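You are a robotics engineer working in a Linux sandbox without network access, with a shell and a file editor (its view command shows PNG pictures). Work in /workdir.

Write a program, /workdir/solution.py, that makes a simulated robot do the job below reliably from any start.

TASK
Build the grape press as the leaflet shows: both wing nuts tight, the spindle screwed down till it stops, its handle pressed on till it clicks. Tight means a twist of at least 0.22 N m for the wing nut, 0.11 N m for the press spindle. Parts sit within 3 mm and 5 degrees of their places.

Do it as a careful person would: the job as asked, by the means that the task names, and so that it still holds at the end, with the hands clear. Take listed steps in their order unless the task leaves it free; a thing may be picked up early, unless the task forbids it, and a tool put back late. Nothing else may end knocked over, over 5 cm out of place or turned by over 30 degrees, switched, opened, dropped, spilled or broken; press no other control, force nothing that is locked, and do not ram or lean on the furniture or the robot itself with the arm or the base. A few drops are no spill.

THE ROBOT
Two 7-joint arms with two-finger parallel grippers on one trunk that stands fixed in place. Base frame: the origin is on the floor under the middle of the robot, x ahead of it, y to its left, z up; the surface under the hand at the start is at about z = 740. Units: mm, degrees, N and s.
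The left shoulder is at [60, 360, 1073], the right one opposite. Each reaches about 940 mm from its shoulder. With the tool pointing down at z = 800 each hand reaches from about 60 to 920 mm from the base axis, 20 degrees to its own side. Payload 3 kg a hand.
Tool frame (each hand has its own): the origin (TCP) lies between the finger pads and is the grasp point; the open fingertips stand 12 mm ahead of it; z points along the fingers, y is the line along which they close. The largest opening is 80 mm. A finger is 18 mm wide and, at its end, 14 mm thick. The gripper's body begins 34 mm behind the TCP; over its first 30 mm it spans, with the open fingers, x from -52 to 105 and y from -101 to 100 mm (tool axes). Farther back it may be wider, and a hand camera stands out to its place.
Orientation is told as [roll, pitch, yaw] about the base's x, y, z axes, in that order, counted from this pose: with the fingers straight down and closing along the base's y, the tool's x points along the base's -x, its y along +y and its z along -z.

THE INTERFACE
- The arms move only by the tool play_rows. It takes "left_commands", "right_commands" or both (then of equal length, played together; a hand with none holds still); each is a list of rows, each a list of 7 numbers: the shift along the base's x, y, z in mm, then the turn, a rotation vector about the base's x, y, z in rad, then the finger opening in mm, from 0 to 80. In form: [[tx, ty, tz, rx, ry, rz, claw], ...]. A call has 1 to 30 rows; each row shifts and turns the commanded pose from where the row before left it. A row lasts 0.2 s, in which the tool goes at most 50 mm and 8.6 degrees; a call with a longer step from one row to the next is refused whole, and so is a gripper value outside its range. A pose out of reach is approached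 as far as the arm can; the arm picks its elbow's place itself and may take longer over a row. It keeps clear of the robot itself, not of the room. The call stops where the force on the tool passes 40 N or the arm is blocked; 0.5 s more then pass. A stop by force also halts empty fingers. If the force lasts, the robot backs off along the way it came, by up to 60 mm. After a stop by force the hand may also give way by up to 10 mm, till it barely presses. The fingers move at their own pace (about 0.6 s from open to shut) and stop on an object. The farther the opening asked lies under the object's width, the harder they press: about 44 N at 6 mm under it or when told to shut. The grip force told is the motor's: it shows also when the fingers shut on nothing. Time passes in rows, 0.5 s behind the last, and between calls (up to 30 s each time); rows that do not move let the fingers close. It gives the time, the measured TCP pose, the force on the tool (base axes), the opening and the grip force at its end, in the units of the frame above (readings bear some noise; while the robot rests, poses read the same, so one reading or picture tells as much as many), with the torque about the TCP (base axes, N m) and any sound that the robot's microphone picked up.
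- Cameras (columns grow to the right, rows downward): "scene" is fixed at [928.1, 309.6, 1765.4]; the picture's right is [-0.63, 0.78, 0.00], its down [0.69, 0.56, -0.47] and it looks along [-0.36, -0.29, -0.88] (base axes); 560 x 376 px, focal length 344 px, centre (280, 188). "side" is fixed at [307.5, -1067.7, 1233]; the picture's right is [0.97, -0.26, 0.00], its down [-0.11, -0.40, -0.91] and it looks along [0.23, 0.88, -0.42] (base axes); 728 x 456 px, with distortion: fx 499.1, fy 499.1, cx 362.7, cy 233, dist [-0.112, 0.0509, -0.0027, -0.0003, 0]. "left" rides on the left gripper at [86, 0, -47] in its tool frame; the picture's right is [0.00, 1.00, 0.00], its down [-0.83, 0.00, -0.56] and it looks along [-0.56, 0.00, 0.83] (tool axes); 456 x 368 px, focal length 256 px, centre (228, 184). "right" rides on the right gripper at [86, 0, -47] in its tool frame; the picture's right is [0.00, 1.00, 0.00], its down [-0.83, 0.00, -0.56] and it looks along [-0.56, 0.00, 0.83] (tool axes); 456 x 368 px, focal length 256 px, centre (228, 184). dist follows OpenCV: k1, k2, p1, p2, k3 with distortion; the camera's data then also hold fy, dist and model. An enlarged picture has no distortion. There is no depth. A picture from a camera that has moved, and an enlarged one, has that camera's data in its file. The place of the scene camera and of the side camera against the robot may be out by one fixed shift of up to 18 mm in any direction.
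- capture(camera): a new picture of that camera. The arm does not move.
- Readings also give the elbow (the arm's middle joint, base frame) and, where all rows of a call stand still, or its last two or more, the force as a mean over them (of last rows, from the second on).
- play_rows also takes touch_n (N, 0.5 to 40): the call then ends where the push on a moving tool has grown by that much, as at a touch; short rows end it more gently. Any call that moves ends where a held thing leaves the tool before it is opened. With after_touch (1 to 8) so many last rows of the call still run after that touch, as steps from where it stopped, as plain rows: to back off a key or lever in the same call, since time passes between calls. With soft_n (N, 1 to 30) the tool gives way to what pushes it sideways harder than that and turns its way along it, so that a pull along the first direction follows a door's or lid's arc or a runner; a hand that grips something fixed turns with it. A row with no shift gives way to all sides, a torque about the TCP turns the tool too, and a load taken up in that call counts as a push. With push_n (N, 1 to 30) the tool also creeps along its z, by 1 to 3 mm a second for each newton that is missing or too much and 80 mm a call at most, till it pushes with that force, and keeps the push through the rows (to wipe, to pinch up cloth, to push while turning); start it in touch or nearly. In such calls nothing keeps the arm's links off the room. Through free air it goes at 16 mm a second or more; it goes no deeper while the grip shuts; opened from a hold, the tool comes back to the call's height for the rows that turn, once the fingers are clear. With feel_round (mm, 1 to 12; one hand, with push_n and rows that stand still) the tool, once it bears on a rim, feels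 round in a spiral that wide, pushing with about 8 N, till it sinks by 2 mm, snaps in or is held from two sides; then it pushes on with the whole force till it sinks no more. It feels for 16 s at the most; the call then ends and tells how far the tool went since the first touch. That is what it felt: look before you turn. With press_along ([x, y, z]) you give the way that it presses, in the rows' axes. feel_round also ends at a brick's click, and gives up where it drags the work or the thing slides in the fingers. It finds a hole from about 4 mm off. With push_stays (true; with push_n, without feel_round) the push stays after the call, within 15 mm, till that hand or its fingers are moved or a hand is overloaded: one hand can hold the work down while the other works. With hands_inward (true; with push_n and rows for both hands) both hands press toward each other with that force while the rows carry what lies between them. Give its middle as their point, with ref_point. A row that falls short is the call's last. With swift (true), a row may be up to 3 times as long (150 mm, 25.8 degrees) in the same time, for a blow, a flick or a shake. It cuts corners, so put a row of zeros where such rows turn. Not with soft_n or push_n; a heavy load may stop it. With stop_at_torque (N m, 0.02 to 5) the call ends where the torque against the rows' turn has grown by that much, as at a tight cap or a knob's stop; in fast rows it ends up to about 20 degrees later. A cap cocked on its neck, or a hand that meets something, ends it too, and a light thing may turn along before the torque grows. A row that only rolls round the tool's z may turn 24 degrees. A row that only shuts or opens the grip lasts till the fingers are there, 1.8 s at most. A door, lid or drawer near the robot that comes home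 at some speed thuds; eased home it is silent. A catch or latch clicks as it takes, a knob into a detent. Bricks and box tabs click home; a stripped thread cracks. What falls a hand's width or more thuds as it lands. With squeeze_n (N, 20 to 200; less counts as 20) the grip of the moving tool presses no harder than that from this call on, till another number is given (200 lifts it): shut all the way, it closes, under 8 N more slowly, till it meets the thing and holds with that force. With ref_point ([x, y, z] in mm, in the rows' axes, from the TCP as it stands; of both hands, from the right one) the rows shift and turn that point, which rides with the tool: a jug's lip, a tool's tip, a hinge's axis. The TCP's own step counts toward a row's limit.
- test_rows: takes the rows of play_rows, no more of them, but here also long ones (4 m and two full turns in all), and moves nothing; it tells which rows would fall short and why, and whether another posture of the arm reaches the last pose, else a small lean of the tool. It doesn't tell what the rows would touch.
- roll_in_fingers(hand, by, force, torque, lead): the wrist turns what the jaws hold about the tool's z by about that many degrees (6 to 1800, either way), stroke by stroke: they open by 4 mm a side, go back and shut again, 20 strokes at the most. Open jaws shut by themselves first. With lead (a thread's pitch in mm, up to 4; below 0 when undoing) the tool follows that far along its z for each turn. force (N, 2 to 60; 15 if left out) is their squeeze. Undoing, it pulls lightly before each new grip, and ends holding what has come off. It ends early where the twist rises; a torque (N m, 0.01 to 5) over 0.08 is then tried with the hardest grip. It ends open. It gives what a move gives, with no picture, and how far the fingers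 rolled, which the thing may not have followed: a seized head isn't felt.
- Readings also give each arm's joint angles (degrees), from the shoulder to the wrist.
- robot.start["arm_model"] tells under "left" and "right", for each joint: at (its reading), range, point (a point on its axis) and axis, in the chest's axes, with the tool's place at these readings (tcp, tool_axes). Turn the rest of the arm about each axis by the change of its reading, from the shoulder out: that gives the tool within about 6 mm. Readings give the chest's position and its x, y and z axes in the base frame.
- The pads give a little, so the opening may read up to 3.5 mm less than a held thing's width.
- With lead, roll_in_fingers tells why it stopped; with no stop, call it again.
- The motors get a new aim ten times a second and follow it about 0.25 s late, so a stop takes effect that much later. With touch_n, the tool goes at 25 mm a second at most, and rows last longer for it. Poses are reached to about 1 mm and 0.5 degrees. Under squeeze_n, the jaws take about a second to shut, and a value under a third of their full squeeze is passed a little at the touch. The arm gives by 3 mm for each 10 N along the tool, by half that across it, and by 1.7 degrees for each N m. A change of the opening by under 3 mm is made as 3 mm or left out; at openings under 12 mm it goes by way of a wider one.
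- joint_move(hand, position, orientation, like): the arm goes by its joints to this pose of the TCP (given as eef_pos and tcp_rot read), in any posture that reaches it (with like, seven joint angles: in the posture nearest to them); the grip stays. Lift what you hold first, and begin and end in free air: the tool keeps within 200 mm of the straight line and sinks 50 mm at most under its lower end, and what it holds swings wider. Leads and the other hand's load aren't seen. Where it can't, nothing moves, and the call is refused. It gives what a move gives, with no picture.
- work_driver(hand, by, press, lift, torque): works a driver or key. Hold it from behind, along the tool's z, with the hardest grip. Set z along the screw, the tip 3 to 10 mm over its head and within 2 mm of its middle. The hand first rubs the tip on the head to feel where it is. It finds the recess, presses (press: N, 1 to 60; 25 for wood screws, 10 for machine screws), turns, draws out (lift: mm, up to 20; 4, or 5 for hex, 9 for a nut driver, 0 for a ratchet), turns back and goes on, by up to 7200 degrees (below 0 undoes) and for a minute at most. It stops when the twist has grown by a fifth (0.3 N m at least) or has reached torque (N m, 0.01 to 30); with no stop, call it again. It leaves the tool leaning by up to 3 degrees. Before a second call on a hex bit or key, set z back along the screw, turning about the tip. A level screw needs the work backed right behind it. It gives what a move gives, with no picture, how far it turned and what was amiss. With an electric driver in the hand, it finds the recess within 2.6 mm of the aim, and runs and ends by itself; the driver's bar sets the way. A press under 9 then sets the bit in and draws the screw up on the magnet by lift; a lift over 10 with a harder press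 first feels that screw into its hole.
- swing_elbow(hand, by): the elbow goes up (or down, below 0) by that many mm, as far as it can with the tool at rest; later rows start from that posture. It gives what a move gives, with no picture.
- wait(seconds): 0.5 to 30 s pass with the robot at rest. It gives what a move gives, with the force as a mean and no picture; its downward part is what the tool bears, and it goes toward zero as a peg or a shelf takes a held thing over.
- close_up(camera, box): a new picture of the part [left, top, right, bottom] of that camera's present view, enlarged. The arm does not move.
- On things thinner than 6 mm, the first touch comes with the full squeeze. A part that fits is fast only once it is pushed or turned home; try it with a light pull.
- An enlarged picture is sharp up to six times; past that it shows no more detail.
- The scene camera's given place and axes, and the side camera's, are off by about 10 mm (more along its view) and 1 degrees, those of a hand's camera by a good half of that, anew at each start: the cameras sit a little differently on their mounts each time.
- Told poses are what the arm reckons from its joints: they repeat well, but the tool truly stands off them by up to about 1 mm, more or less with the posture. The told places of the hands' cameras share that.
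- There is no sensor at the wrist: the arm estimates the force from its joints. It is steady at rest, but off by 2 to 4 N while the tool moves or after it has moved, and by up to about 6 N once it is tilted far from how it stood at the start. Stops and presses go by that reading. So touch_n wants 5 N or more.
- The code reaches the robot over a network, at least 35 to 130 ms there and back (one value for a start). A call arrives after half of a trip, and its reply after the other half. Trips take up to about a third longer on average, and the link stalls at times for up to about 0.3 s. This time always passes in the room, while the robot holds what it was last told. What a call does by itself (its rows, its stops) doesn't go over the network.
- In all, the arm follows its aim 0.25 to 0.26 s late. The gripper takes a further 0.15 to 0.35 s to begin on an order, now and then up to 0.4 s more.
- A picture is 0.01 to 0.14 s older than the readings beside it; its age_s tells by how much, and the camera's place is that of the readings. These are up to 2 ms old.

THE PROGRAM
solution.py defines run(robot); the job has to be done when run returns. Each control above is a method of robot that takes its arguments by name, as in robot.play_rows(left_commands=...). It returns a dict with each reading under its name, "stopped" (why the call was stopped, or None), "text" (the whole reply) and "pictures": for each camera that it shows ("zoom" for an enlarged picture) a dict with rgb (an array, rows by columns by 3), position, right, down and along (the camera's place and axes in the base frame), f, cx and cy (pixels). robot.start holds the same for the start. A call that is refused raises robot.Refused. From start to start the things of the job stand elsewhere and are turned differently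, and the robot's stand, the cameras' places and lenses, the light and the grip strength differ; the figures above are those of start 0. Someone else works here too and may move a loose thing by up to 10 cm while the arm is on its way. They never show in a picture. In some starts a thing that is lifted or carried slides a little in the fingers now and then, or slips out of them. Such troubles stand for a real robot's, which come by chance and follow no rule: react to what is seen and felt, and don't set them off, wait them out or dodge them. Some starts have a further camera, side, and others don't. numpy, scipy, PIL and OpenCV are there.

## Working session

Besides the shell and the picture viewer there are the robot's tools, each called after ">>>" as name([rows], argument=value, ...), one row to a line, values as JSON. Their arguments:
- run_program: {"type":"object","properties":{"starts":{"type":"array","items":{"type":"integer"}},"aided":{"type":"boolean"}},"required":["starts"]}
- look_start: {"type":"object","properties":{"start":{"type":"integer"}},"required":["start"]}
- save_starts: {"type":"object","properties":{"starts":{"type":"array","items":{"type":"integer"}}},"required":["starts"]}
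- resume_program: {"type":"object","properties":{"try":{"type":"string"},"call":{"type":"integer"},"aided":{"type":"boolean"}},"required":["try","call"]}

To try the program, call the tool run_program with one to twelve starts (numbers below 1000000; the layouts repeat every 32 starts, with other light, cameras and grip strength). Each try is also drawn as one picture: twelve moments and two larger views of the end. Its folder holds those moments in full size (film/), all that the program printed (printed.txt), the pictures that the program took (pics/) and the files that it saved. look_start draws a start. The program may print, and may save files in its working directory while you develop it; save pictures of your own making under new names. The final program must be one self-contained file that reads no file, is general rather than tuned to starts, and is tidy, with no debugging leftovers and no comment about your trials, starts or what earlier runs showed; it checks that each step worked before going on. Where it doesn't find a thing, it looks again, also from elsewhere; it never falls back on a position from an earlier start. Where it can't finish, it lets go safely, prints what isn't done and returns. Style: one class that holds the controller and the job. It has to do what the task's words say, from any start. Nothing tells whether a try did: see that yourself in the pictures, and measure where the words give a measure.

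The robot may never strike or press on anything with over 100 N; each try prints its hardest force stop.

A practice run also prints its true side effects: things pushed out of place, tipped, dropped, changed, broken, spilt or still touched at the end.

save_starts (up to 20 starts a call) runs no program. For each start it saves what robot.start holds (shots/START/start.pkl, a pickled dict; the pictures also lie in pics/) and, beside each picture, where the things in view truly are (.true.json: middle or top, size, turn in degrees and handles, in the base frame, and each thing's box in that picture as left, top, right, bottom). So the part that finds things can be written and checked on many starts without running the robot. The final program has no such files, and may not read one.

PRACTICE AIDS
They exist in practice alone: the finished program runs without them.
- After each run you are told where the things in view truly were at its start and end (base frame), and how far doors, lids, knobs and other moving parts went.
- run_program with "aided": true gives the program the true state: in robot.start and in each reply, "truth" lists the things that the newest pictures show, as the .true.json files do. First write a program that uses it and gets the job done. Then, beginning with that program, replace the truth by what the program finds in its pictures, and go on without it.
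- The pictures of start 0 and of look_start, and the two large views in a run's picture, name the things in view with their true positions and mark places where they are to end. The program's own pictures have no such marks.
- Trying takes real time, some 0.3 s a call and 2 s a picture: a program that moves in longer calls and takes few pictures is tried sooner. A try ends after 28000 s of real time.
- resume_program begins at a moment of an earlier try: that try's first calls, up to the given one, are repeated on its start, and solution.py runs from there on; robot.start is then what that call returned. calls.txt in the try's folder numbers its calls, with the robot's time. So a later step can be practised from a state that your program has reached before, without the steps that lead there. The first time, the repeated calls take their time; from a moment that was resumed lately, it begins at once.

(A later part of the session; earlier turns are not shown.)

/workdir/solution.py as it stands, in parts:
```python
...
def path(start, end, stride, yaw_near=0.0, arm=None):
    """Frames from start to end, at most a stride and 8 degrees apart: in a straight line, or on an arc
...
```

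>>> run_program(starts=[107,110,114,117,118,135,136,137,138,140,141,143])

```text
start 107: the program ran to its end; ended at 2371 s after 1674 calls; force stops 0; side effects: none; picture: runs/039_start107/film.png
truly, at the start (base frame, mm): oak stave middle [600.0, 213.0, 787.0], turned -179.0 degrees; oak stave middle [527.0, 342.0, 747.0], turned -91.0 degrees; oak stave middle [517.0, 219.0, 787.0], turned 81.0 degrees; oak stave middle [403.0, 185.0, 787.0], turned -61.0 degrees; oak stave middle [538.0, 431.0, 747.0], turned 105.0 degrees; oak stave middle [444.0, 478.0, 787.0], turned 27.0 degrees; oak stave middle [582.0, 271.0, 787.0], turned 155.0 degrees; oak stave middle [601.0, 155.0, 787.0], turned -124.0 degrees; wooden ram middle [633.0, 2.0, 781.0], turned -24.0 degrees; iron hoop middle [568.0, -190.0, 748.0], turned -3.0 degrees; spacer sleeve middle [459.0, -81.0, 758.0], turned 31.0 degrees; spacer sleeve middle [360.0, -350.0, 758.0], turned 54.0 degrees; oak crossbeam middle [326.0, -169.0, 752.0], turned -98.0 degrees; wing nut middle [443.0, -318.0, 750.0], turned -6.0 degrees; wing nut middle [332.0, 88.0, 750.0], turned 15.0 degrees; press spindle middle [620.0, -95.0, 751.0], turned -126.0 degrees
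truly, at the end (base frame, mm): oak stave middle [506.0, 4.0, 829.0], turned 22.0 degrees; oak stave middle [468.0, 3.0, 829.0], turned 158.0 degrees; oak stave middle [506.0, 96.0, 830.0], turned -23.0 degrees; oak stave middle [533.0, 69.0, 829.0], turned -68.0 degrees; oak stave middle [468.0, 96.0, 829.0], turned 23.0 degrees; oak stave middle [441.0, 69.0, 829.0], turned 68.0 degrees; oak stave middle [533.0, 30.0, 830.0], turned 67.0 degrees; oak stave middle [441.0, 31.0, 829.0], turned -67.0 degrees; wooden ram middle [487.0, 50.0, 845.0], turned 6.0 degrees; iron hoop middle [487.0, 51.0, 869.0], turned 90.0 degrees; spacer sleeve middle [487.0, 148.0, 873.0], turned 26.0 degrees; spacer sleeve middle [487.0, -48.0, 873.0], turned -98.0 degrees; oak crossbeam middle [488.0, 49.0, 903.0], turned -90.0 degrees; wing nut middle [487.0, -48.0, 919.0], turned -164.0 degrees; wing nut middle [487.0, 148.0, 919.0], turned -170.0 degrees; press spindle middle [488.0, 49.0, 930.0], turned -29.0 degrees
The press is built.

start 110: the program ran to its end; ended at 1958 s after 1434 calls; force stops 0; side effects: none; picture: runs/039_start110/film.png
truly, at the start (base frame, mm): oak stave middle [399.0, 427.0, 787.0], turned -58.0 degrees; oak stave middle [616.0, 375.0, 752.0], turned -61.0 degrees; oak stave middle [676.0, 40.0, 787.0], turned 87.0 degrees; oak stave middle [502.0, 368.0, 799.0], turned 28.0 degrees; oak stave middle [677.0, 257.0, 787.0], turned -115.0 degrees; oak stave middle [364.0, 177.0, 787.0], turned -85.0 degrees; oak stave middle [723.0, 136.0, 787.0], turned 132.0 degrees; oak stave middle [548.0, 499.0, 787.0], turned 37.0 degrees; wooden ram middle [683.0, 405.0, 781.0], turned 53.0 degrees; iron hoop middle [739.0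, -162.0, 748.0], turned -36.0 degrees; spacer sleeve middle [459.0, 144.0, 758.0], turned -35.0 degrees; spacer sleeve middle [688.0, -352.0, 758.0], turned -131.0 degrees; oak crossbeam middle [438.0, -319.0, 752.0], turned -93.0 degrees; wing nut middle [562.0, -94.0, 750.0], turned -89.0 degrees; wing nut middle [504.0, -227.0, 750.0], turned -158.0 degrees; press spindle middle [603.0, -405.0, 751.0], turned -124.0 degrees
truly, at the end (base frame, mm): oak stave middle [606.0, 4.0, 829.0], turned 22.0 degrees; oak stave middle [567.0, 4.0, 829.0], turned 157.0 degrees; oak stave middle [633.0, 31.0, 830.0], turned 67.0 degrees; oak stave middle [568.0, 96.0, 829.0], turned -158.0 degrees; oak stave middle [541.0, 69.0, 829.0], turned -113.0 degrees; oak stave middle [633.0, 69.0, 830.0], turned -68.0 degrees; oak stave middle [541.0, 30.0, 830.0], turned 113.0 degrees; oak stave middle [606.0, 96.0, 829.0], turned -23.0 degrees; wooden ram middle [587.0, 51.0, 845.0], turned -97.0 degrees; iron hoop middle [586.0, 50.0, 869.0], turned -90.0 degrees; spacer sleeve middle [587.0, 148.0, 873.0], turned 175.0 degrees; spacer sleeve middle [586.0, -49.0, 873.0], turned -128.0 degrees; oak crossbeam middle [588.0, 50.0, 903.0], turned -90.0 degrees; wing nut middle [587.0, 148.0, 919.0], turned -103.0 degrees; wing nut middle [587.0, -48.0, 919.0], turned 166.0 degrees; press spindle middle [588.0, 50.0, 930.0], turned -30.0 degrees
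The press is built.

start 114: the program ran to its end; ended at 1580 s after 1025 calls; force stops 0; side effects: none; picture: runs/039_start114/film.png
truly, at the start (base frame, mm): oak stave middle [338.0, 136.0, 787.0], turned -114.0 degrees; oak stave middle [656.0, 18.0, 787.0], turned 151.0 degrees; oak stave middle [315.0, 4.0, 787.0], turned 5.0 degrees; oak stave middle [438.0, 351.0, 787.0], turned -43.0 degrees; oak stave middle [325.0, 64.0, 787.0], turned -74.0 degrees; oak stave middle [654.0, 223.0, 787.0], turned -12.0 degrees; oak stave middle [645.0, 97.0, 787.0], turned -173.0 degrees; oak stave middle [433.0, 217.0, 799.0], turned -170.0 degrees; wooden ram middle [663.0, -61.0, 781.0], turned 75.0 degrees; iron hoop middle [695.0, -318.0, 748.0], turned 15.0 degrees; spacer sleeve middle [485.0, -320.0, 758.0], turned 43.0 degrees; spacer sleeve middle [492.0, -399.0, 758.0], turned 32.0 degrees; oak crossbeam middle [359.0, -368.0, 752.0], turned -87.0 degrees; wing nut middle [411.0, -125.0, 750.0], turned -119.0 degrees; wing nut middle [384.0, -193.0, 750.0], turned 122.0 degrees; press spindle middle [655.0, -301.0, 759.0], turned 7.0 degrees
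truly, at the end (base frame, mm): oak stave middle [491.0, -81.0, 830.0], turned -113.0 degrees; oak stave middle [583.0, -119.0, 829.0], turned -112.0 degrees; oak stave middle [518.0, -146.0, 830.0], turned 157.0 degrees; oak stave middle [556.0, -147.0, 829.0], turned 22.0 degrees; oak stave middle [556.0, -54.0, 829.0], turned 157.0 degrees; oak stave middle [518.0, -54.0, 830.0], turned 22.0 degrees; oak stave middle [583.0, -81.0, 830.0], turned -67.0 degrees; oak stave middle [491.0, -119.0, 829.0], turned -68.0 degrees; wooden ram middle [536.0, -100.0, 845.0], turned 30.0 degrees; iron hoop middle [536.0, -101.0, 869.0], turned 90.0 degrees; spacer sleeve middle [537.0, -198.0, 873.0], turned -32.0 degrees; spacer sleeve middle [537.0, -2.0, 873.0], turned -111.0 degrees; oak crossbeam middle [537.0, -101.0, 903.0], turned 90.0 degrees; wing nut middle [537.0, -198.0, 919.0], turned 162.0 degrees; wing nut middle [537.0, -2.0, 919.0], turned -94.0 degrees; press spindle middle [537.0, -101.0, 930.0], turned -17.0 degrees
The press is built.

start 117: the program ran to its end; ended at 1270 s after 868 calls; force stops 0; side effects: none; picture: runs/039_start117/film.png
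truly, at the start (base frame, mm): oak stave middle [486.0, 196.0, 787.0], turned 86.0 degrees; oak stave middle [428.0, 202.0, 787.0], turned -118.0 degrees; oak stave middle [398.0, 396.0, 787.0], turned -120.0 degrees; oak stave middle [652.0, 461.0, 787.0], turned 171.0 degrees; oak stave middle [727.0, 463.0, 787.0], turned -13.0 degrees; oak stave middle [398.0, 454.0, 787.0], turned 138.0 degrees; oak stave middle [742.0, 138.0, 787.0], turned -61.0 degrees; oak stave middle [663.0, 505.0, 787.0], turned 34.0 degrees; wooden ram middle [678.0, 346.0, 781.0], turned 143.0 degrees; iron hoop middle [718.0, -115.0, 748.0], turned -94.0 degrees; spacer sleeve middle [378.0, 185.0, 758.0], turned 42.0 degrees; spacer sleeve middle [558.0, 9.0, 758.0], turned -20.0 degrees; oak crossbeam middle [394.0, -76.0, 752.0], turned -95.0 degrees; wing nut middle [585.0, -94.0, 750.0], turned 105.0 degrees; wing nut middle [755.0, -225.0, 750.0], turned -150.0 degrees; press spindle middle [451.0, -84.0, 751.0], turned -92.0 degrees
truly, at the end (base frame, mm): oak stave middle [541.0, 169.0, 829.0], turned 68.0 degrees; oak stave middle [633.0, 169.0, 829.0], turned 113.0 degrees; oak stave middle [568.0, 103.0, 829.0], turned 157.0 degrees; oak stave middle [606.0, 103.0, 830.0], turned 22.0 degrees; oak stave middle [633.0, 131.0, 829.0], turned -112.0 degrees; oak stave middle [568.0, 196.0, 829.0], turned 23.0 degrees; oak stave middle [606.0, 196.0, 829.0], turned -22.0 degrees; oak stave middle [541.0, 131.0, 829.0], turned -68.0 degrees; wooden ram middle [587.0, 150.0, 845.0], turned -7.0 degrees; iron hoop middle [587.0, 149.0, 869.0], turned 90.0 degrees; spacer sleeve middle [586.0, 52.0, 873.0], turned -106.0 degrees; spacer sleeve middle [587.0, 247.0, 873.0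], turned -98.0 degrees; oak crossbeam middle [588.0, 150.0, 903.0], turned -90.0 degrees; wing nut middle [587.0, 248.0, 919.0], turned 114.0 degrees; wing nut middle [587.0, 52.0, 919.0], turned -17.0 degrees; press spindle middle [588.0, 150.0, 930.0], turned -30.0 degrees
The press is built.

start 118: the program ran to its end; ended at 1536 s after 1017 calls; force stops 0; side effects: none; picture: runs/039_start118/film.png
truly, at the start (base frame, mm): oak stave middle [462.0, 329.0, 787.0], turned 143.0 degrees; oak stave middle [655.0, 373.0, 787.0], turned 80.0 degrees; oak stave middle [729.0, 392.0, 787.0], turned -25.0 degrees; oak stave middle [485.0, -14.0, 787.0], turned 5.0 degrees; oak stave middle [611.0, 540.0, 787.0], turned 39.0 degrees; oak stave middle [479.0, 525.0, 787.0], turned -161.0 degrees; oak stave middle [430.0, 447.0, 747.0], turned 76.0 degrees; oak stave middle [491.0, 214.0, 787.0], turned -131.0 degrees; wooden ram middle [749.0, 96.0, 781.0], turned 68.0 degrees; iron hoop middle [701.0, -124.0, 748.0], turned 3.0 degrees; spacer sleeve middle [524.0, 80.0, 758.0], turned 140.0 degrees; spacer sleeve middle [530.0, -3.0, 758.0], turned 179.0 degrees; oak crossbeam middle [481.0, -222.0, 752.0], turned -110.0 degrees; wing nut middle [452.0, 123.0, 750.0], turned 0.0 degrees; wing nut middle [856.0, -9.0, 750.0], turned 102.0 degrees; press spindle middle [697.0, -166.0, 760.0], turned 88.0 degrees
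truly, at the end (base frame, mm): oak stave middle [618.0, 54.0, 829.0], turned -22.0 degrees; oak stave middle [656.0, 146.0, 829.0], turned -22.0 degrees; oak stave middle [683.0, 81.0, 829.0], turned -113.0 degrees; oak stave middle [591.0, 81.0, 829.0], turned 112.0 degrees; oak stave middle [591.0, 119.0, 829.0], turned 68.0 degrees; oak stave middle [618.0, 146.0, 829.0], turned 22.0 degrees; oak stave middle [656.0, 53.0, 829.0], turned 22.0 degrees; oak stave middle [683.0, 119.0, 829.0], turned 113.0 degrees; wooden ram middle [637.0, 100.0, 845.0], turned 8.0 degrees; iron hoop middle [638.0, 100.0, 869.0], turned -90.0 degrees; spacer sleeve middle [637.0, 2.0, 873.0], turned 140.0 degrees; spacer sleeve middle [636.0, 198.0, 873.0], turned -175.0 degrees; oak crossbeam middle [636.0, 101.0, 903.0], turned -90.0 degrees; wing nut middle [637.0, 198.0, 919.0], turned -12.0 degrees; wing nut middle [637.0, 2.0, 919.0], turned -13.0 degrees; press spindle middle [636.0, 101.0, 930.0], turned -60.0 degrees
The press is built.

start 135: the program ran to its end; ended at 1768 s after 1102 calls; force stops 0; side effects: none; picture: runs/039_start135/film.png
truly, at the start (base frame, mm): oak stave middle [615.0, 340.0, 787.0], turned 154.0 degrees; oak stave middle [686.0, 163.0, 747.0], turned -86.0 degrees; oak stave middle [361.0, 91.0, 787.0], turned 12.0 degrees; oak stave middle [341.0, 171.0, 787.0], turned -69.0 degrees; oak stave middle [581.0, 504.0, 787.0], turned -31.0 degrees; oak stave middle [617.0, 431.0, 787.0], turned 121.0 degrees; oak stave middle [352.0, 316.0, 787.0], turned -85.0 degrees; oak stave middle [413.0, 530.0, 787.0], turned -28.0 degrees; wooden ram middle [680.0, 246.0, 781.0], turned -4.0 degrees; iron hoop middle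 [674.0, -89.0, 748.0], turned 117.0 degrees; spacer sleeve middle [507.0, 234.0, 758.0], turned -67.0 degrees; spacer sleeve middle [396.0, 17.0, 758.0], turned -176.0 degrees; oak crossbeam middle [410.0, -168.0, 752.0], turned -101.0 degrees; wing nut middle [501.0, -93.0, 750.0], turned 124.0 degrees; wing nut middle [347.0, -7.0, 750.0], turned -50.0 degrees; press spindle middle [682.0, -359.0, 751.0], turned -150.0 degrees
truly, at the end (base frame, mm): oak stave middle [491.0, 81.0, 829.0], turned 112.0 degrees; oak stave middle [518.0, 54.0, 830.0], turned -23.0 degrees; oak stave middle [556.0, 146.0, 829.0], turned -22.0 degrees; oak stave middle [583.0, 119.0, 829.0], turned -68.0 degrees; oak stave middle [491.0, 119.0, 830.0], turned 68.0 degrees; oak stave middle [583.0, 81.0, 830.0], turned 68.0 degrees; oak stave middle [518.0, 146.0, 829.0], turned -158.0 degrees; oak stave middle [556.0, 54.0, 829.0], turned 23.0 degrees; wooden ram middle [537.0, 100.0, 845.0], turned -153.0 degrees; iron hoop middle [537.0, 100.0, 869.0], turned 90.0 degrees; spacer sleeve middle [538.0, 2.0, 873.0], turned 53.0 degrees; spacer sleeve middle [537.0, 197.0, 873.0], turned 32.0 degrees; oak crossbeam middle [538.0, 100.0, 903.0], turned -90.0 degrees; wing nut middle [537.0, 2.0, 919.0], turned -24.0 degrees; wing nut middle [537.0, 198.0, 919.0], turned -37.0 degrees; press spindle middle [538.0, 100.0, 930.0], turned -45.0 degrees
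The press is built.

start 136: the program ran to its end; ended at 1471 s after 948 calls; force stops 0; side effects: none; picture: runs/039_start136/film.png
truly, at the start (base frame, mm): oak stave middle [370.0, -36.0, 787.0], turned 166.0 degrees; oak stave middle [415.0, 33.0, 787.0], turned 72.0 degrees; oak stave middle [435.0, -54.0, 787.0], turned -158.0 degrees; oak stave middle [343.0, 185.0, 787.0], turned 1.0 degrees; oak stave middle [612.0, 206.0, 787.0], turned -170.0 degrees; oak stave middle [505.0, 36.0, 787.0], turned 38.0 degrees; oak stave middle [369.0, 330.0, 787.0], turned -158.0 degrees; oak stave middle [642.0, 249.0, 787.0], turned -22.0 degrees; wooden ram middle [643.0, 99.0, 781.0], turned 175.0 degrees; iron hoop middle [754.0, -164.0, 748.0], turned 168.0 degrees; spacer sleeve middle [466.0, -499.0, 758.0], turned 139.0 degrees; spacer sleeve middle [441.0, -150.0, 758.0], turned 0.0 degrees; oak crossbeam middle [355.0, -313.0, 752.0], turned 80.0 degrees; wing nut middle [568.0, -566.0, 750.0], turned -81.0 degrees; wing nut middle [337.0, -121.0, 750.0], turned 79.0 degrees; press spindle middle [681.0, -476.0, 751.0], turned -28.0 degrees
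truly, at the end (base frame, mm): oak stave middle [518.0, -54.0, 830.0], turned 23.0 degrees; oak stave middle [491.0, -120.0, 830.0], turned -68.0 degrees; oak stave middle [583.0, -81.0, 830.0], turned -68.0 degrees; oak stave middle [491.0, -81.0, 829.0], turned -113.0 degrees; oak stave middle [556.0, -146.0, 829.0], turned 22.0 degrees; oak stave middle [518.0, -146.0, 829.0], turned -22.0 degrees; oak stave middle [556.0, -54.0, 829.0], turned 157.0 degrees; oak stave middle [583.0, -120.0, 829.0], turned -113.0 degrees; wooden ram middle [538.0, -100.0, 845.0], turned -154.0 degrees; iron hoop middle [538.0, -100.0, 869.0], turned -90.0 degrees; spacer sleeve middle [537.0, -3.0, 873.0], turned -125.0 degrees; spacer sleeve middle [537.0, -199.0, 873.0], turned 0.0 degrees; oak crossbeam middle [537.0, -100.0, 903.0], turned 90.0 degrees; wing nut middle [537.0, -2.0, 919.0], turned -107.0 degrees; wing nut middle [537.0, -198.0, 919.0], turned -109.0 degrees; press spindle middle [537.0, -100.0, 930.0], turned -44.0 degrees
The press is built.

start 137: the program ran to its end; ended at 1611 s after 1053 calls; force stops 0; side effects: none; picture: runs/039_start137/film.png
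truly, at the start (base frame, mm): oak stave middle [586.0, 424.0, 787.0], turned -163.0 degrees; oak stave middle [670.0, 405.0, 787.0], turned 97.0 degrees; oak stave middle [454.0, 333.0, 787.0], turned 36.0 degrees; oak stave middle [734.0, 129.0, 787.0], turned 12.0 degrees; oak stave middle [493.0, 52.0, 787.0], turned -18.0 degrees; oak stave middle [756.0, 318.0, 787.0], turned 144.0 degrees; oak stave middle [430.0, 281.0, 787.0], turned 45.0 degrees; oak stave middle [795.0, -40.0, 787.0], turned -16.0 degrees; wooden ram middle [722.0, 215.0, 781.0], turned 109.0 degrees; iron hoop middle [813.0, -247.0, 748.0], turned -34.0 degrees; spacer sleeve middle [745.0, 21.0, 758.0], turned -77.0 degrees; spacer sleeve middle [612.0, -270.0, 758.0], turned 128.0 degrees; oak crossbeam middle [455.0, -306.0, 752.0], turned 78.0 degrees; wing nut middle [498.0, -53.0, 750.0], turned -30.0 degrees; wing nut middle [629.0, -177.0, 750.0], turned 74.0 degrees; press spindle middle [716.0, -168.0, 751.0], turned -15.0 degrees
truly, at the end (base frame, mm): oak stave middle [618.0, 46.0, 829.0], turned 22.0 degrees; oak stave middle [656.0, 46.0, 829.0], turned 157.0 degrees; oak stave middle [656.0, -46.0, 829.0], turned 23.0 degrees; oak stave middle [591.0, -19.0, 829.0], turned 112.0 degrees; oak stave middle [591.0, 19.0, 829.0], turned 67.0 degrees; oak stave middle [683.0, -19.0, 830.0], turned 68.0 degrees; oak stave middle [683.0, 19.0, 829.0], turned 112.0 degrees; oak stave middle [618.0, -46.0, 829.0], turned -23.0 degrees; wooden ram middle [638.0, 1.0, 845.0], turned -41.0 degrees; iron hoop middle [637.0, 0.0, 869.0], turned 90.0 degrees; spacer sleeve middle [637.0, -98.0, 873.0], turned -127.0 degrees; spacer sleeve middle [638.0, 98.0, 873.0], turned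 -24.0 degrees; oak crossbeam middle [637.0, 0.0, 903.0], turned 90.0 degrees; wing nut middle [637.0, -98.0, 919.0], turned -15.0 degrees; wing nut middle [637.0, 98.0, 919.0], turned -170.0 degrees; press spindle middle [637.0, 0.0, 930.0], turned -155.0 degrees
The press is built.

start 138: the program ran to its end; ended at 1562 s after 1052 calls; force stops 0; side effects: none; picture: runs/039_start138/film.png
truly, at the start (base frame, mm): oak stave middle [552.0, 308.0, 787.0], turned 48.0 degrees; oak stave middle [720.0, 210.0, 787.0], turned -34.0 degrees; oak stave middle [462.0, 257.0, 799.0], turned 46.0 degrees; oak stave middle [340.0, 187.0, 747.0], turned -83.0 degrees; oak stave middle [468.0, 441.0, 787.0], turned 154.0 degrees; oak stave middle [513.0, 158.0, 787.0], turned -21.0 degrees; oak stave middle [621.0, 51.0, 787.0], turned -157.0 degrees; oak stave middle [683.0, -53.0, 787.0], turned 67.0 degrees; wooden ram middle [612.0, 193.0, 781.0], turned 126.0 degrees; iron hoop middle [549.0, -222.0, 748.0], turned -5.0 degrees; spacer sleeve middle [369.0, 5.0, 758.0], turned 159.0 degrees; spacer sleeve middle [701.0, -413.0, 758.0], turned 39.0 degrees; oak crossbeam middle [431.0, 28.0, 752.0], turned 91.0 degrees; wing nut middle [358.0, 111.0, 750.0], turned -81.0 degrees; wing nut middle [349.0, -60.0, 750.0], turned -94.0 degrees; press spindle middle [343.0, -251.0, 751.0], turned 114.0 degrees
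truly, at the end (base frame, mm): oak stave middle [491.0, 19.0, 830.0], turned -113.0 degrees; oak stave middle [491.0, -19.0, 829.0], turned -67.0 degrees; oak stave middle [583.0, 19.0, 830.0], turned 113.0 degrees; oak stave middle [518.0, 46.0, 829.0], turned 22.0 degrees; oak stave middle [557.0, -46.0, 829.0], turned -158.0 degrees; oak stave middle [518.0, -46.0, 830.0], turned -23.0 degrees; oak stave middle [556.0, 46.0, 829.0], turned 157.0 degrees; oak stave middle [583.0, -20.0, 829.0], turned 67.0 degrees; wooden ram middle [538.0, 0.0, 845.0], turned 141.0 degrees; iron hoop middle [538.0, 0.0, 869.0], turned 90.0 degrees; spacer sleeve middle [537.0, 99.0, 873.0], turned 8.0 degrees; spacer sleeve middle [536.0, -98.0, 873.0], turned 38.0 degrees; oak crossbeam middle [537.0, 0.0, 903.0], turned -90.0 degrees; wing nut middle [537.0, -98.0, 919.0], turned -18.0 degrees; wing nut middle [537.0, 98.0, 919.0], turned 87.0 degrees; press spindle middle [537.0, 0.0, 930.0], turned 30.0 degrees
The press is built.

start 140: the program ran to its end; ended at 1594 s after 1056 calls; force stops 0; side effects: none; picture: runs/039_start140/film.png
truly, at the start (base frame, mm): oak stave middle [487.0, 290.0, 787.0], turned 162.0 degrees; oak stave middle [430.0, 104.0, 787.0], turned 140.0 degrees; oak stave middle [406.0, 162.0, 787.0], turned 107.0 degrees; oak stave middle [483.0, -210.0, 787.0], turned -7.0 degrees; oak stave middle [763.0, 89.0, 787.0], turned -138.0 degrees; oak stave middle [532.0, -4.0, 787.0], turned 3.0 degrees; oak stave middle [464.0, 248.0, 787.0], turned 169.0 degrees; oak stave middle [695.0, 42.0, 747.0], turned 93.0 degrees; wooden ram middle [470.0, -105.0, 781.0], turned 104.0 degrees; iron hoop middle [747.0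, -326.0, 748.0], turned 15.0 degrees; spacer sleeve middle [733.0, -616.0, 758.0], turned 57.0 degrees; spacer sleeve middle [694.0, -497.0, 758.0], turned 78.0 degrees; oak crossbeam middle [382.0, -381.0, 752.0], turned -91.0 degrees; wing nut middle [525.0, -343.0, 750.0], turned 94.0 degrees; wing nut middle [452.0, -507.0, 750.0], turned -177.0 degrees; press spindle middle [732.0, -398.0, 758.0], turned -92.0 degrees
truly, at the end (base frame, mm): oak stave middle [568.0, -103.0, 829.0], turned 22.0 degrees; oak stave middle [541.0, -169.0, 829.0], turned 113.0 degrees; oak stave middle [633.0, -131.0, 829.0], turned 112.0 degrees; oak stave middle [633.0, -169.0, 829.0], turned -113.0 degrees; oak stave middle [541.0, -130.0, 829.0], turned -112.0 degrees; oak stave middle [606.0, -197.0, 829.0], turned -158.0 degrees; oak stave middle [606.0, -104.0, 829.0], turned 157.0 degrees; oak stave middle [568.0, -196.0, 829.0], turned 158.0 degrees; wooden ram middle [587.0, -149.0, 845.0], turned -91.0 degrees; iron hoop middle [587.0, -150.0, 869.0], turned 90.0 degrees; spacer sleeve middle [587.0, -249.0, 873.0], turned -29.0 degrees; spacer sleeve middle [587.0, -52.0, 873.0], turned -68.0 degrees; oak crossbeam middle [587.0, -149.0, 903.0], turned 90.0 degrees; wing nut middle [587.0, -52.0, 919.0], turned 63.0 degrees; wing nut middle [587.0, -248.0, 919.0], turned 161.0 degrees; press spindle middle [587.0, -149.0, 930.0], turned 45.0 degrees
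The press is built.

start 141: the program ran to its end; ended at 1462 s after 984 calls; force stops 0; side effects: none; picture: runs/039_start141/film.png
truly, at the start (base frame, mm): oak stave middle [557.0, 191.0, 787.0], turned -41.0 degrees; oak stave middle [436.0, 61.0, 787.0], turned -166.0 degrees; oak stave middle [624.0, 179.0, 787.0], turned 3.0 degrees; oak stave middle [551.0, 259.0, 787.0], turned 41.0 degrees; oak stave middle [565.0, 331.0, 787.0], turned -50.0 degrees; oak stave middle [382.0, 157.0, 787.0], turned -26.0 degrees; oak stave middle [383.0, 287.0, 787.0], turned 171.0 degrees; oak stave middle [504.0, 67.0, 787.0], turned 22.0 degrees; wooden ram middle [670.0, -91.0, 781.0], turned -63.0 degrees; iron hoop middle [698.0, -259.0, 748.0], turned 7.0 degrees; spacer sleeve middle [363.0, -92.0, 758.0], turned 91.0 degrees; spacer sleeve middle [555.0, -570.0, 758.0], turned -175.0 degrees; oak crossbeam middle [413.0, -236.0, 752.0], turned 107.0 degrees; wing nut middle [604.0, -396.0, 750.0], turned -71.0 degrees; wing nut middle [383.0, -472.0, 750.0], turned -147.0 degrees; press spindle middle [776.0, -184.0, 751.0], turned -3.0 degrees
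truly, at the end (base frame, mm): oak stave middle [491.0, -81.0, 829.0], turned 67.0 degrees; oak stave middle [518.0, -54.0, 829.0], turned -158.0 degrees; oak stave middle [491.0, -119.0, 829.0], turned -68.0 degrees; oak stave middle [556.0, -54.0, 829.0], turned -22.0 degrees; oak stave middle [583.0, -120.0, 830.0], turned -113.0 degrees; oak stave middle [583.0, -81.0, 829.0], turned -67.0 degrees; oak stave middle [557.0, -146.0, 829.0], turned -158.0 degrees; oak stave middle [517.0, -147.0, 829.0], turned -23.0 degrees; wooden ram middle [535.0, -101.0, 845.0], turned -138.0 degrees; iron hoop middle [536.0, -100.0, 869.0], turned 90.0 degrees; spacer sleeve middle [538.0, -198.0, 873.0], turned -68.0 degrees; spacer sleeve middle [537.0, -2.0, 873.0], turned 35.0 degrees; oak crossbeam middle [536.0, -100.0, 903.0], turned -90.0 degrees; wing nut middle [537.0, -2.0, 919.0], turned -108.0 degrees; wing nut middle [537.0, -198.0, 919.0], turned -89.0 degrees; press spindle middle [536.0, -100.0, 930.0], turned -15.0 degrees
The press is built.

start 143: the program ran to its end; ended at 1560 s after 1093 calls; force stops 0; side effects: none; picture: runs/039_start143/film.png
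truly, at the start (base frame, mm): oak stave middle [427.0, 40.0, 787.0], turned 137.0 degrees; oak stave middle [326.0, 83.0, 787.0], turned 87.0 degrees; oak stave middle [655.0, 42.0, 787.0], turned 95.0 degrees; oak stave middle [679.0, -45.0, 787.0], turned 109.0 degrees; oak stave middle [700.0, 117.0, 787.0], turned 151.0 degrees; oak stave middle [306.0, -40.0, 787.0], turned 93.0 degrees; oak stave middle [567.0, 328.0, 787.0], turned 102.0 degrees; oak stave middle [576.0, 197.0, 787.0], turned -159.0 degrees; wooden ram middle [609.0, 118.0, 781.0], turned -93.0 degrees; iron hoop middle [736.0, -301.0, 748.0], turned 38.0 degrees; spacer sleeve middle [360.0, -404.0, 758.0], turned -162.0 degrees; spacer sleeve middle [343.0, -125.0, 758.0], turned -89.0 degrees; oak crossbeam middle [410.0, -210.0, 752.0], turned 88.0 degrees; wing nut middle [337.0, -255.0, 750.0], turned -166.0 degrees; wing nut middle [436.0, -524.0, 750.0], turned -45.0 degrees; press spindle middle [802.0, -276.0, 759.0], turned 110.0 degrees
truly, at the end (base frame, mm): oak stave middle [583.0, -81.0, 829.0], turned 112.0 degrees; oak stave middle [491.0, -81.0, 829.0], turned 67.0 degrees; oak stave middle [491.0, -119.0, 829.0], turned -67.0 degrees; oak stave middle [518.0, -146.0, 829.0], turned 157.0 degrees; oak stave middle [583.0, -120.0, 829.0], turned 67.0 degrees; oak stave middle [518.0, -54.0, 829.0], turned 22.0 degrees; oak stave middle [556.0, -54.0, 829.0], turned 157.0 degrees; oak stave middle [556.0, -146.0, 829.0], turned 22.0 degrees; wooden ram middle [538.0, -99.0, 845.0], turned -94.0 degrees; iron hoop middle [538.0, -101.0, 869.0], turned -90.0 degrees; spacer sleeve middle [537.0, -2.0, 873.0], turned 52.0 degrees; spacer sleeve middle [536.0, -198.0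, 873.0], turned -90.0 degrees; oak crossbeam middle [537.0, -100.0, 903.0], turned 90.0 degrees; wing nut middle [537.0, -198.0, 919.0], turned 164.0 degrees; wing nut middle [537.0, -2.0, 919.0], turned 162.0 degrees; press spindle middle [537.0, -100.0, 930.0], turned 75.0 degrees
The press is built.
```

```bash
cd /workdir && cmp solution.py tmp/solution_039.py && echo same && cat > tmp/chk039.py <<'E'
import glob,re,os
from PIL import Image, ImageDraw
def load(s):
    d=f'runs/039_start{s}'
    L=[l.split() for l in open(d+'/calls.txt') if re.match(r'\d+ ',l)]
    shots=[(int(l[0]),float(l[1]),l[3]) for l in L if l[3] in('capture','close_up')]
    fs=sorted([f for f in glob.glob(d+'/pics/*.png') if not os.path.basename(f).startswith('000')],key=lambda f:int(os.path.basename(f).split('_')[0]))
    return L,[(sh,f) for sh,f in zip(shots,fs) if sh[2]=='capture'],fs,len(fs)==len(shots)
starts=[int(d[-3:]) for d in sorted(glob.glob('runs/039_start*'))]
if __name__=='__main__':
    M=Image.new('RGB',(380*4,306*3),'white'); events=[]
    for i,s in enumerate(starts):
        L,caps,fs,ok=load(s); names=[l[3] for l in L]
        im=Image.open(fs[-1]).convert('RGB').resize((380,306)); ImageDraw.Draw(im).text((4,4),str(s),fill='blue'); M.paste(im,((i%4)*380,(i//4)*306))
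        groups=[]
        for k in range(len(L)-4):
            if names[k]=='capture' and names[k+1:k+5]==['close_up']*4:
                t=float(L[k][1])
                if groups and t-groups[-1][-1][1]<30: groups[-1].append((int(L[k][0]),t))
                else: groups.append([(int(L[k][0]),t)])
        print(s,ok,len(caps),[(g[0][0],g[0][1],len(g)) for g in groups[1:]]); events+=[(s,g[0][0]) for g in groups[1:]]
    M.save('tmp/end039.png')
    n,W,H=8,228,184
    for p in range(0,len(events),9):
        ev=events[p:p+9]; M=Image.new('RGB',(W*n,H*len(ev)),'white')
        for r,(s,call) in enumerate(ev):
            caps=load(s)[1]; k=next(i for i,(sh,f) in enumerate(caps) if sh[0]>=call)
            for c,(sh,f) in enumerate(caps[k-n+2:k+2]):
                im=Image.open(f).convert('RGB').resize((W,H),Image.LANCZOS); ImageDraw.Draw(im).text((3,3),f'{s} #{sh[0]} {sh[1]:.0f}s',fill='blue'); M.paste(im,(c*W,r*H))
        M.save(f'tmp/before039_{p//9}.png')
    print(len(events))
E
python tmp/chk039.py
```

```text
same
107 True 261 [(203, 230.1, 5), (283, 328.2, 5), (527, 656.0, 5), (782, 1028.7, 5), (1019, 1400.9, 5), (1434, 2099.3, 5), (1515, 2185.6, 5), (1598, 2281.1, 5)]
110 True 225 [(948, 1414.8, 10), (1080, 1561.1, 5), (1150, 1654.6, 5), (1223, 1737.7, 5), (1299, 1822.3, 5), (1349, 1866.9, 5)]
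114 True 157 [(213, 254.4, 5)]
117 True 139 []
118 True 162 []
135 True 172 []
136 True 143 [(436, 590.4, 5)]
137 True 157 [(209, 253.1, 5), (562, 799.7, 5), (813, 1220.5, 5)]
138 True 163 [(209, 243.4, 5), (977, 1470.0, 5)]
140 True 160 [(242, 286.0, 5)]
141 True 143 [(889, 1339.3, 5)]
143 True 168 [(564, 764.6, 5), (887, 1279.9, 5), (937, 1335.2, 5)]
26
```

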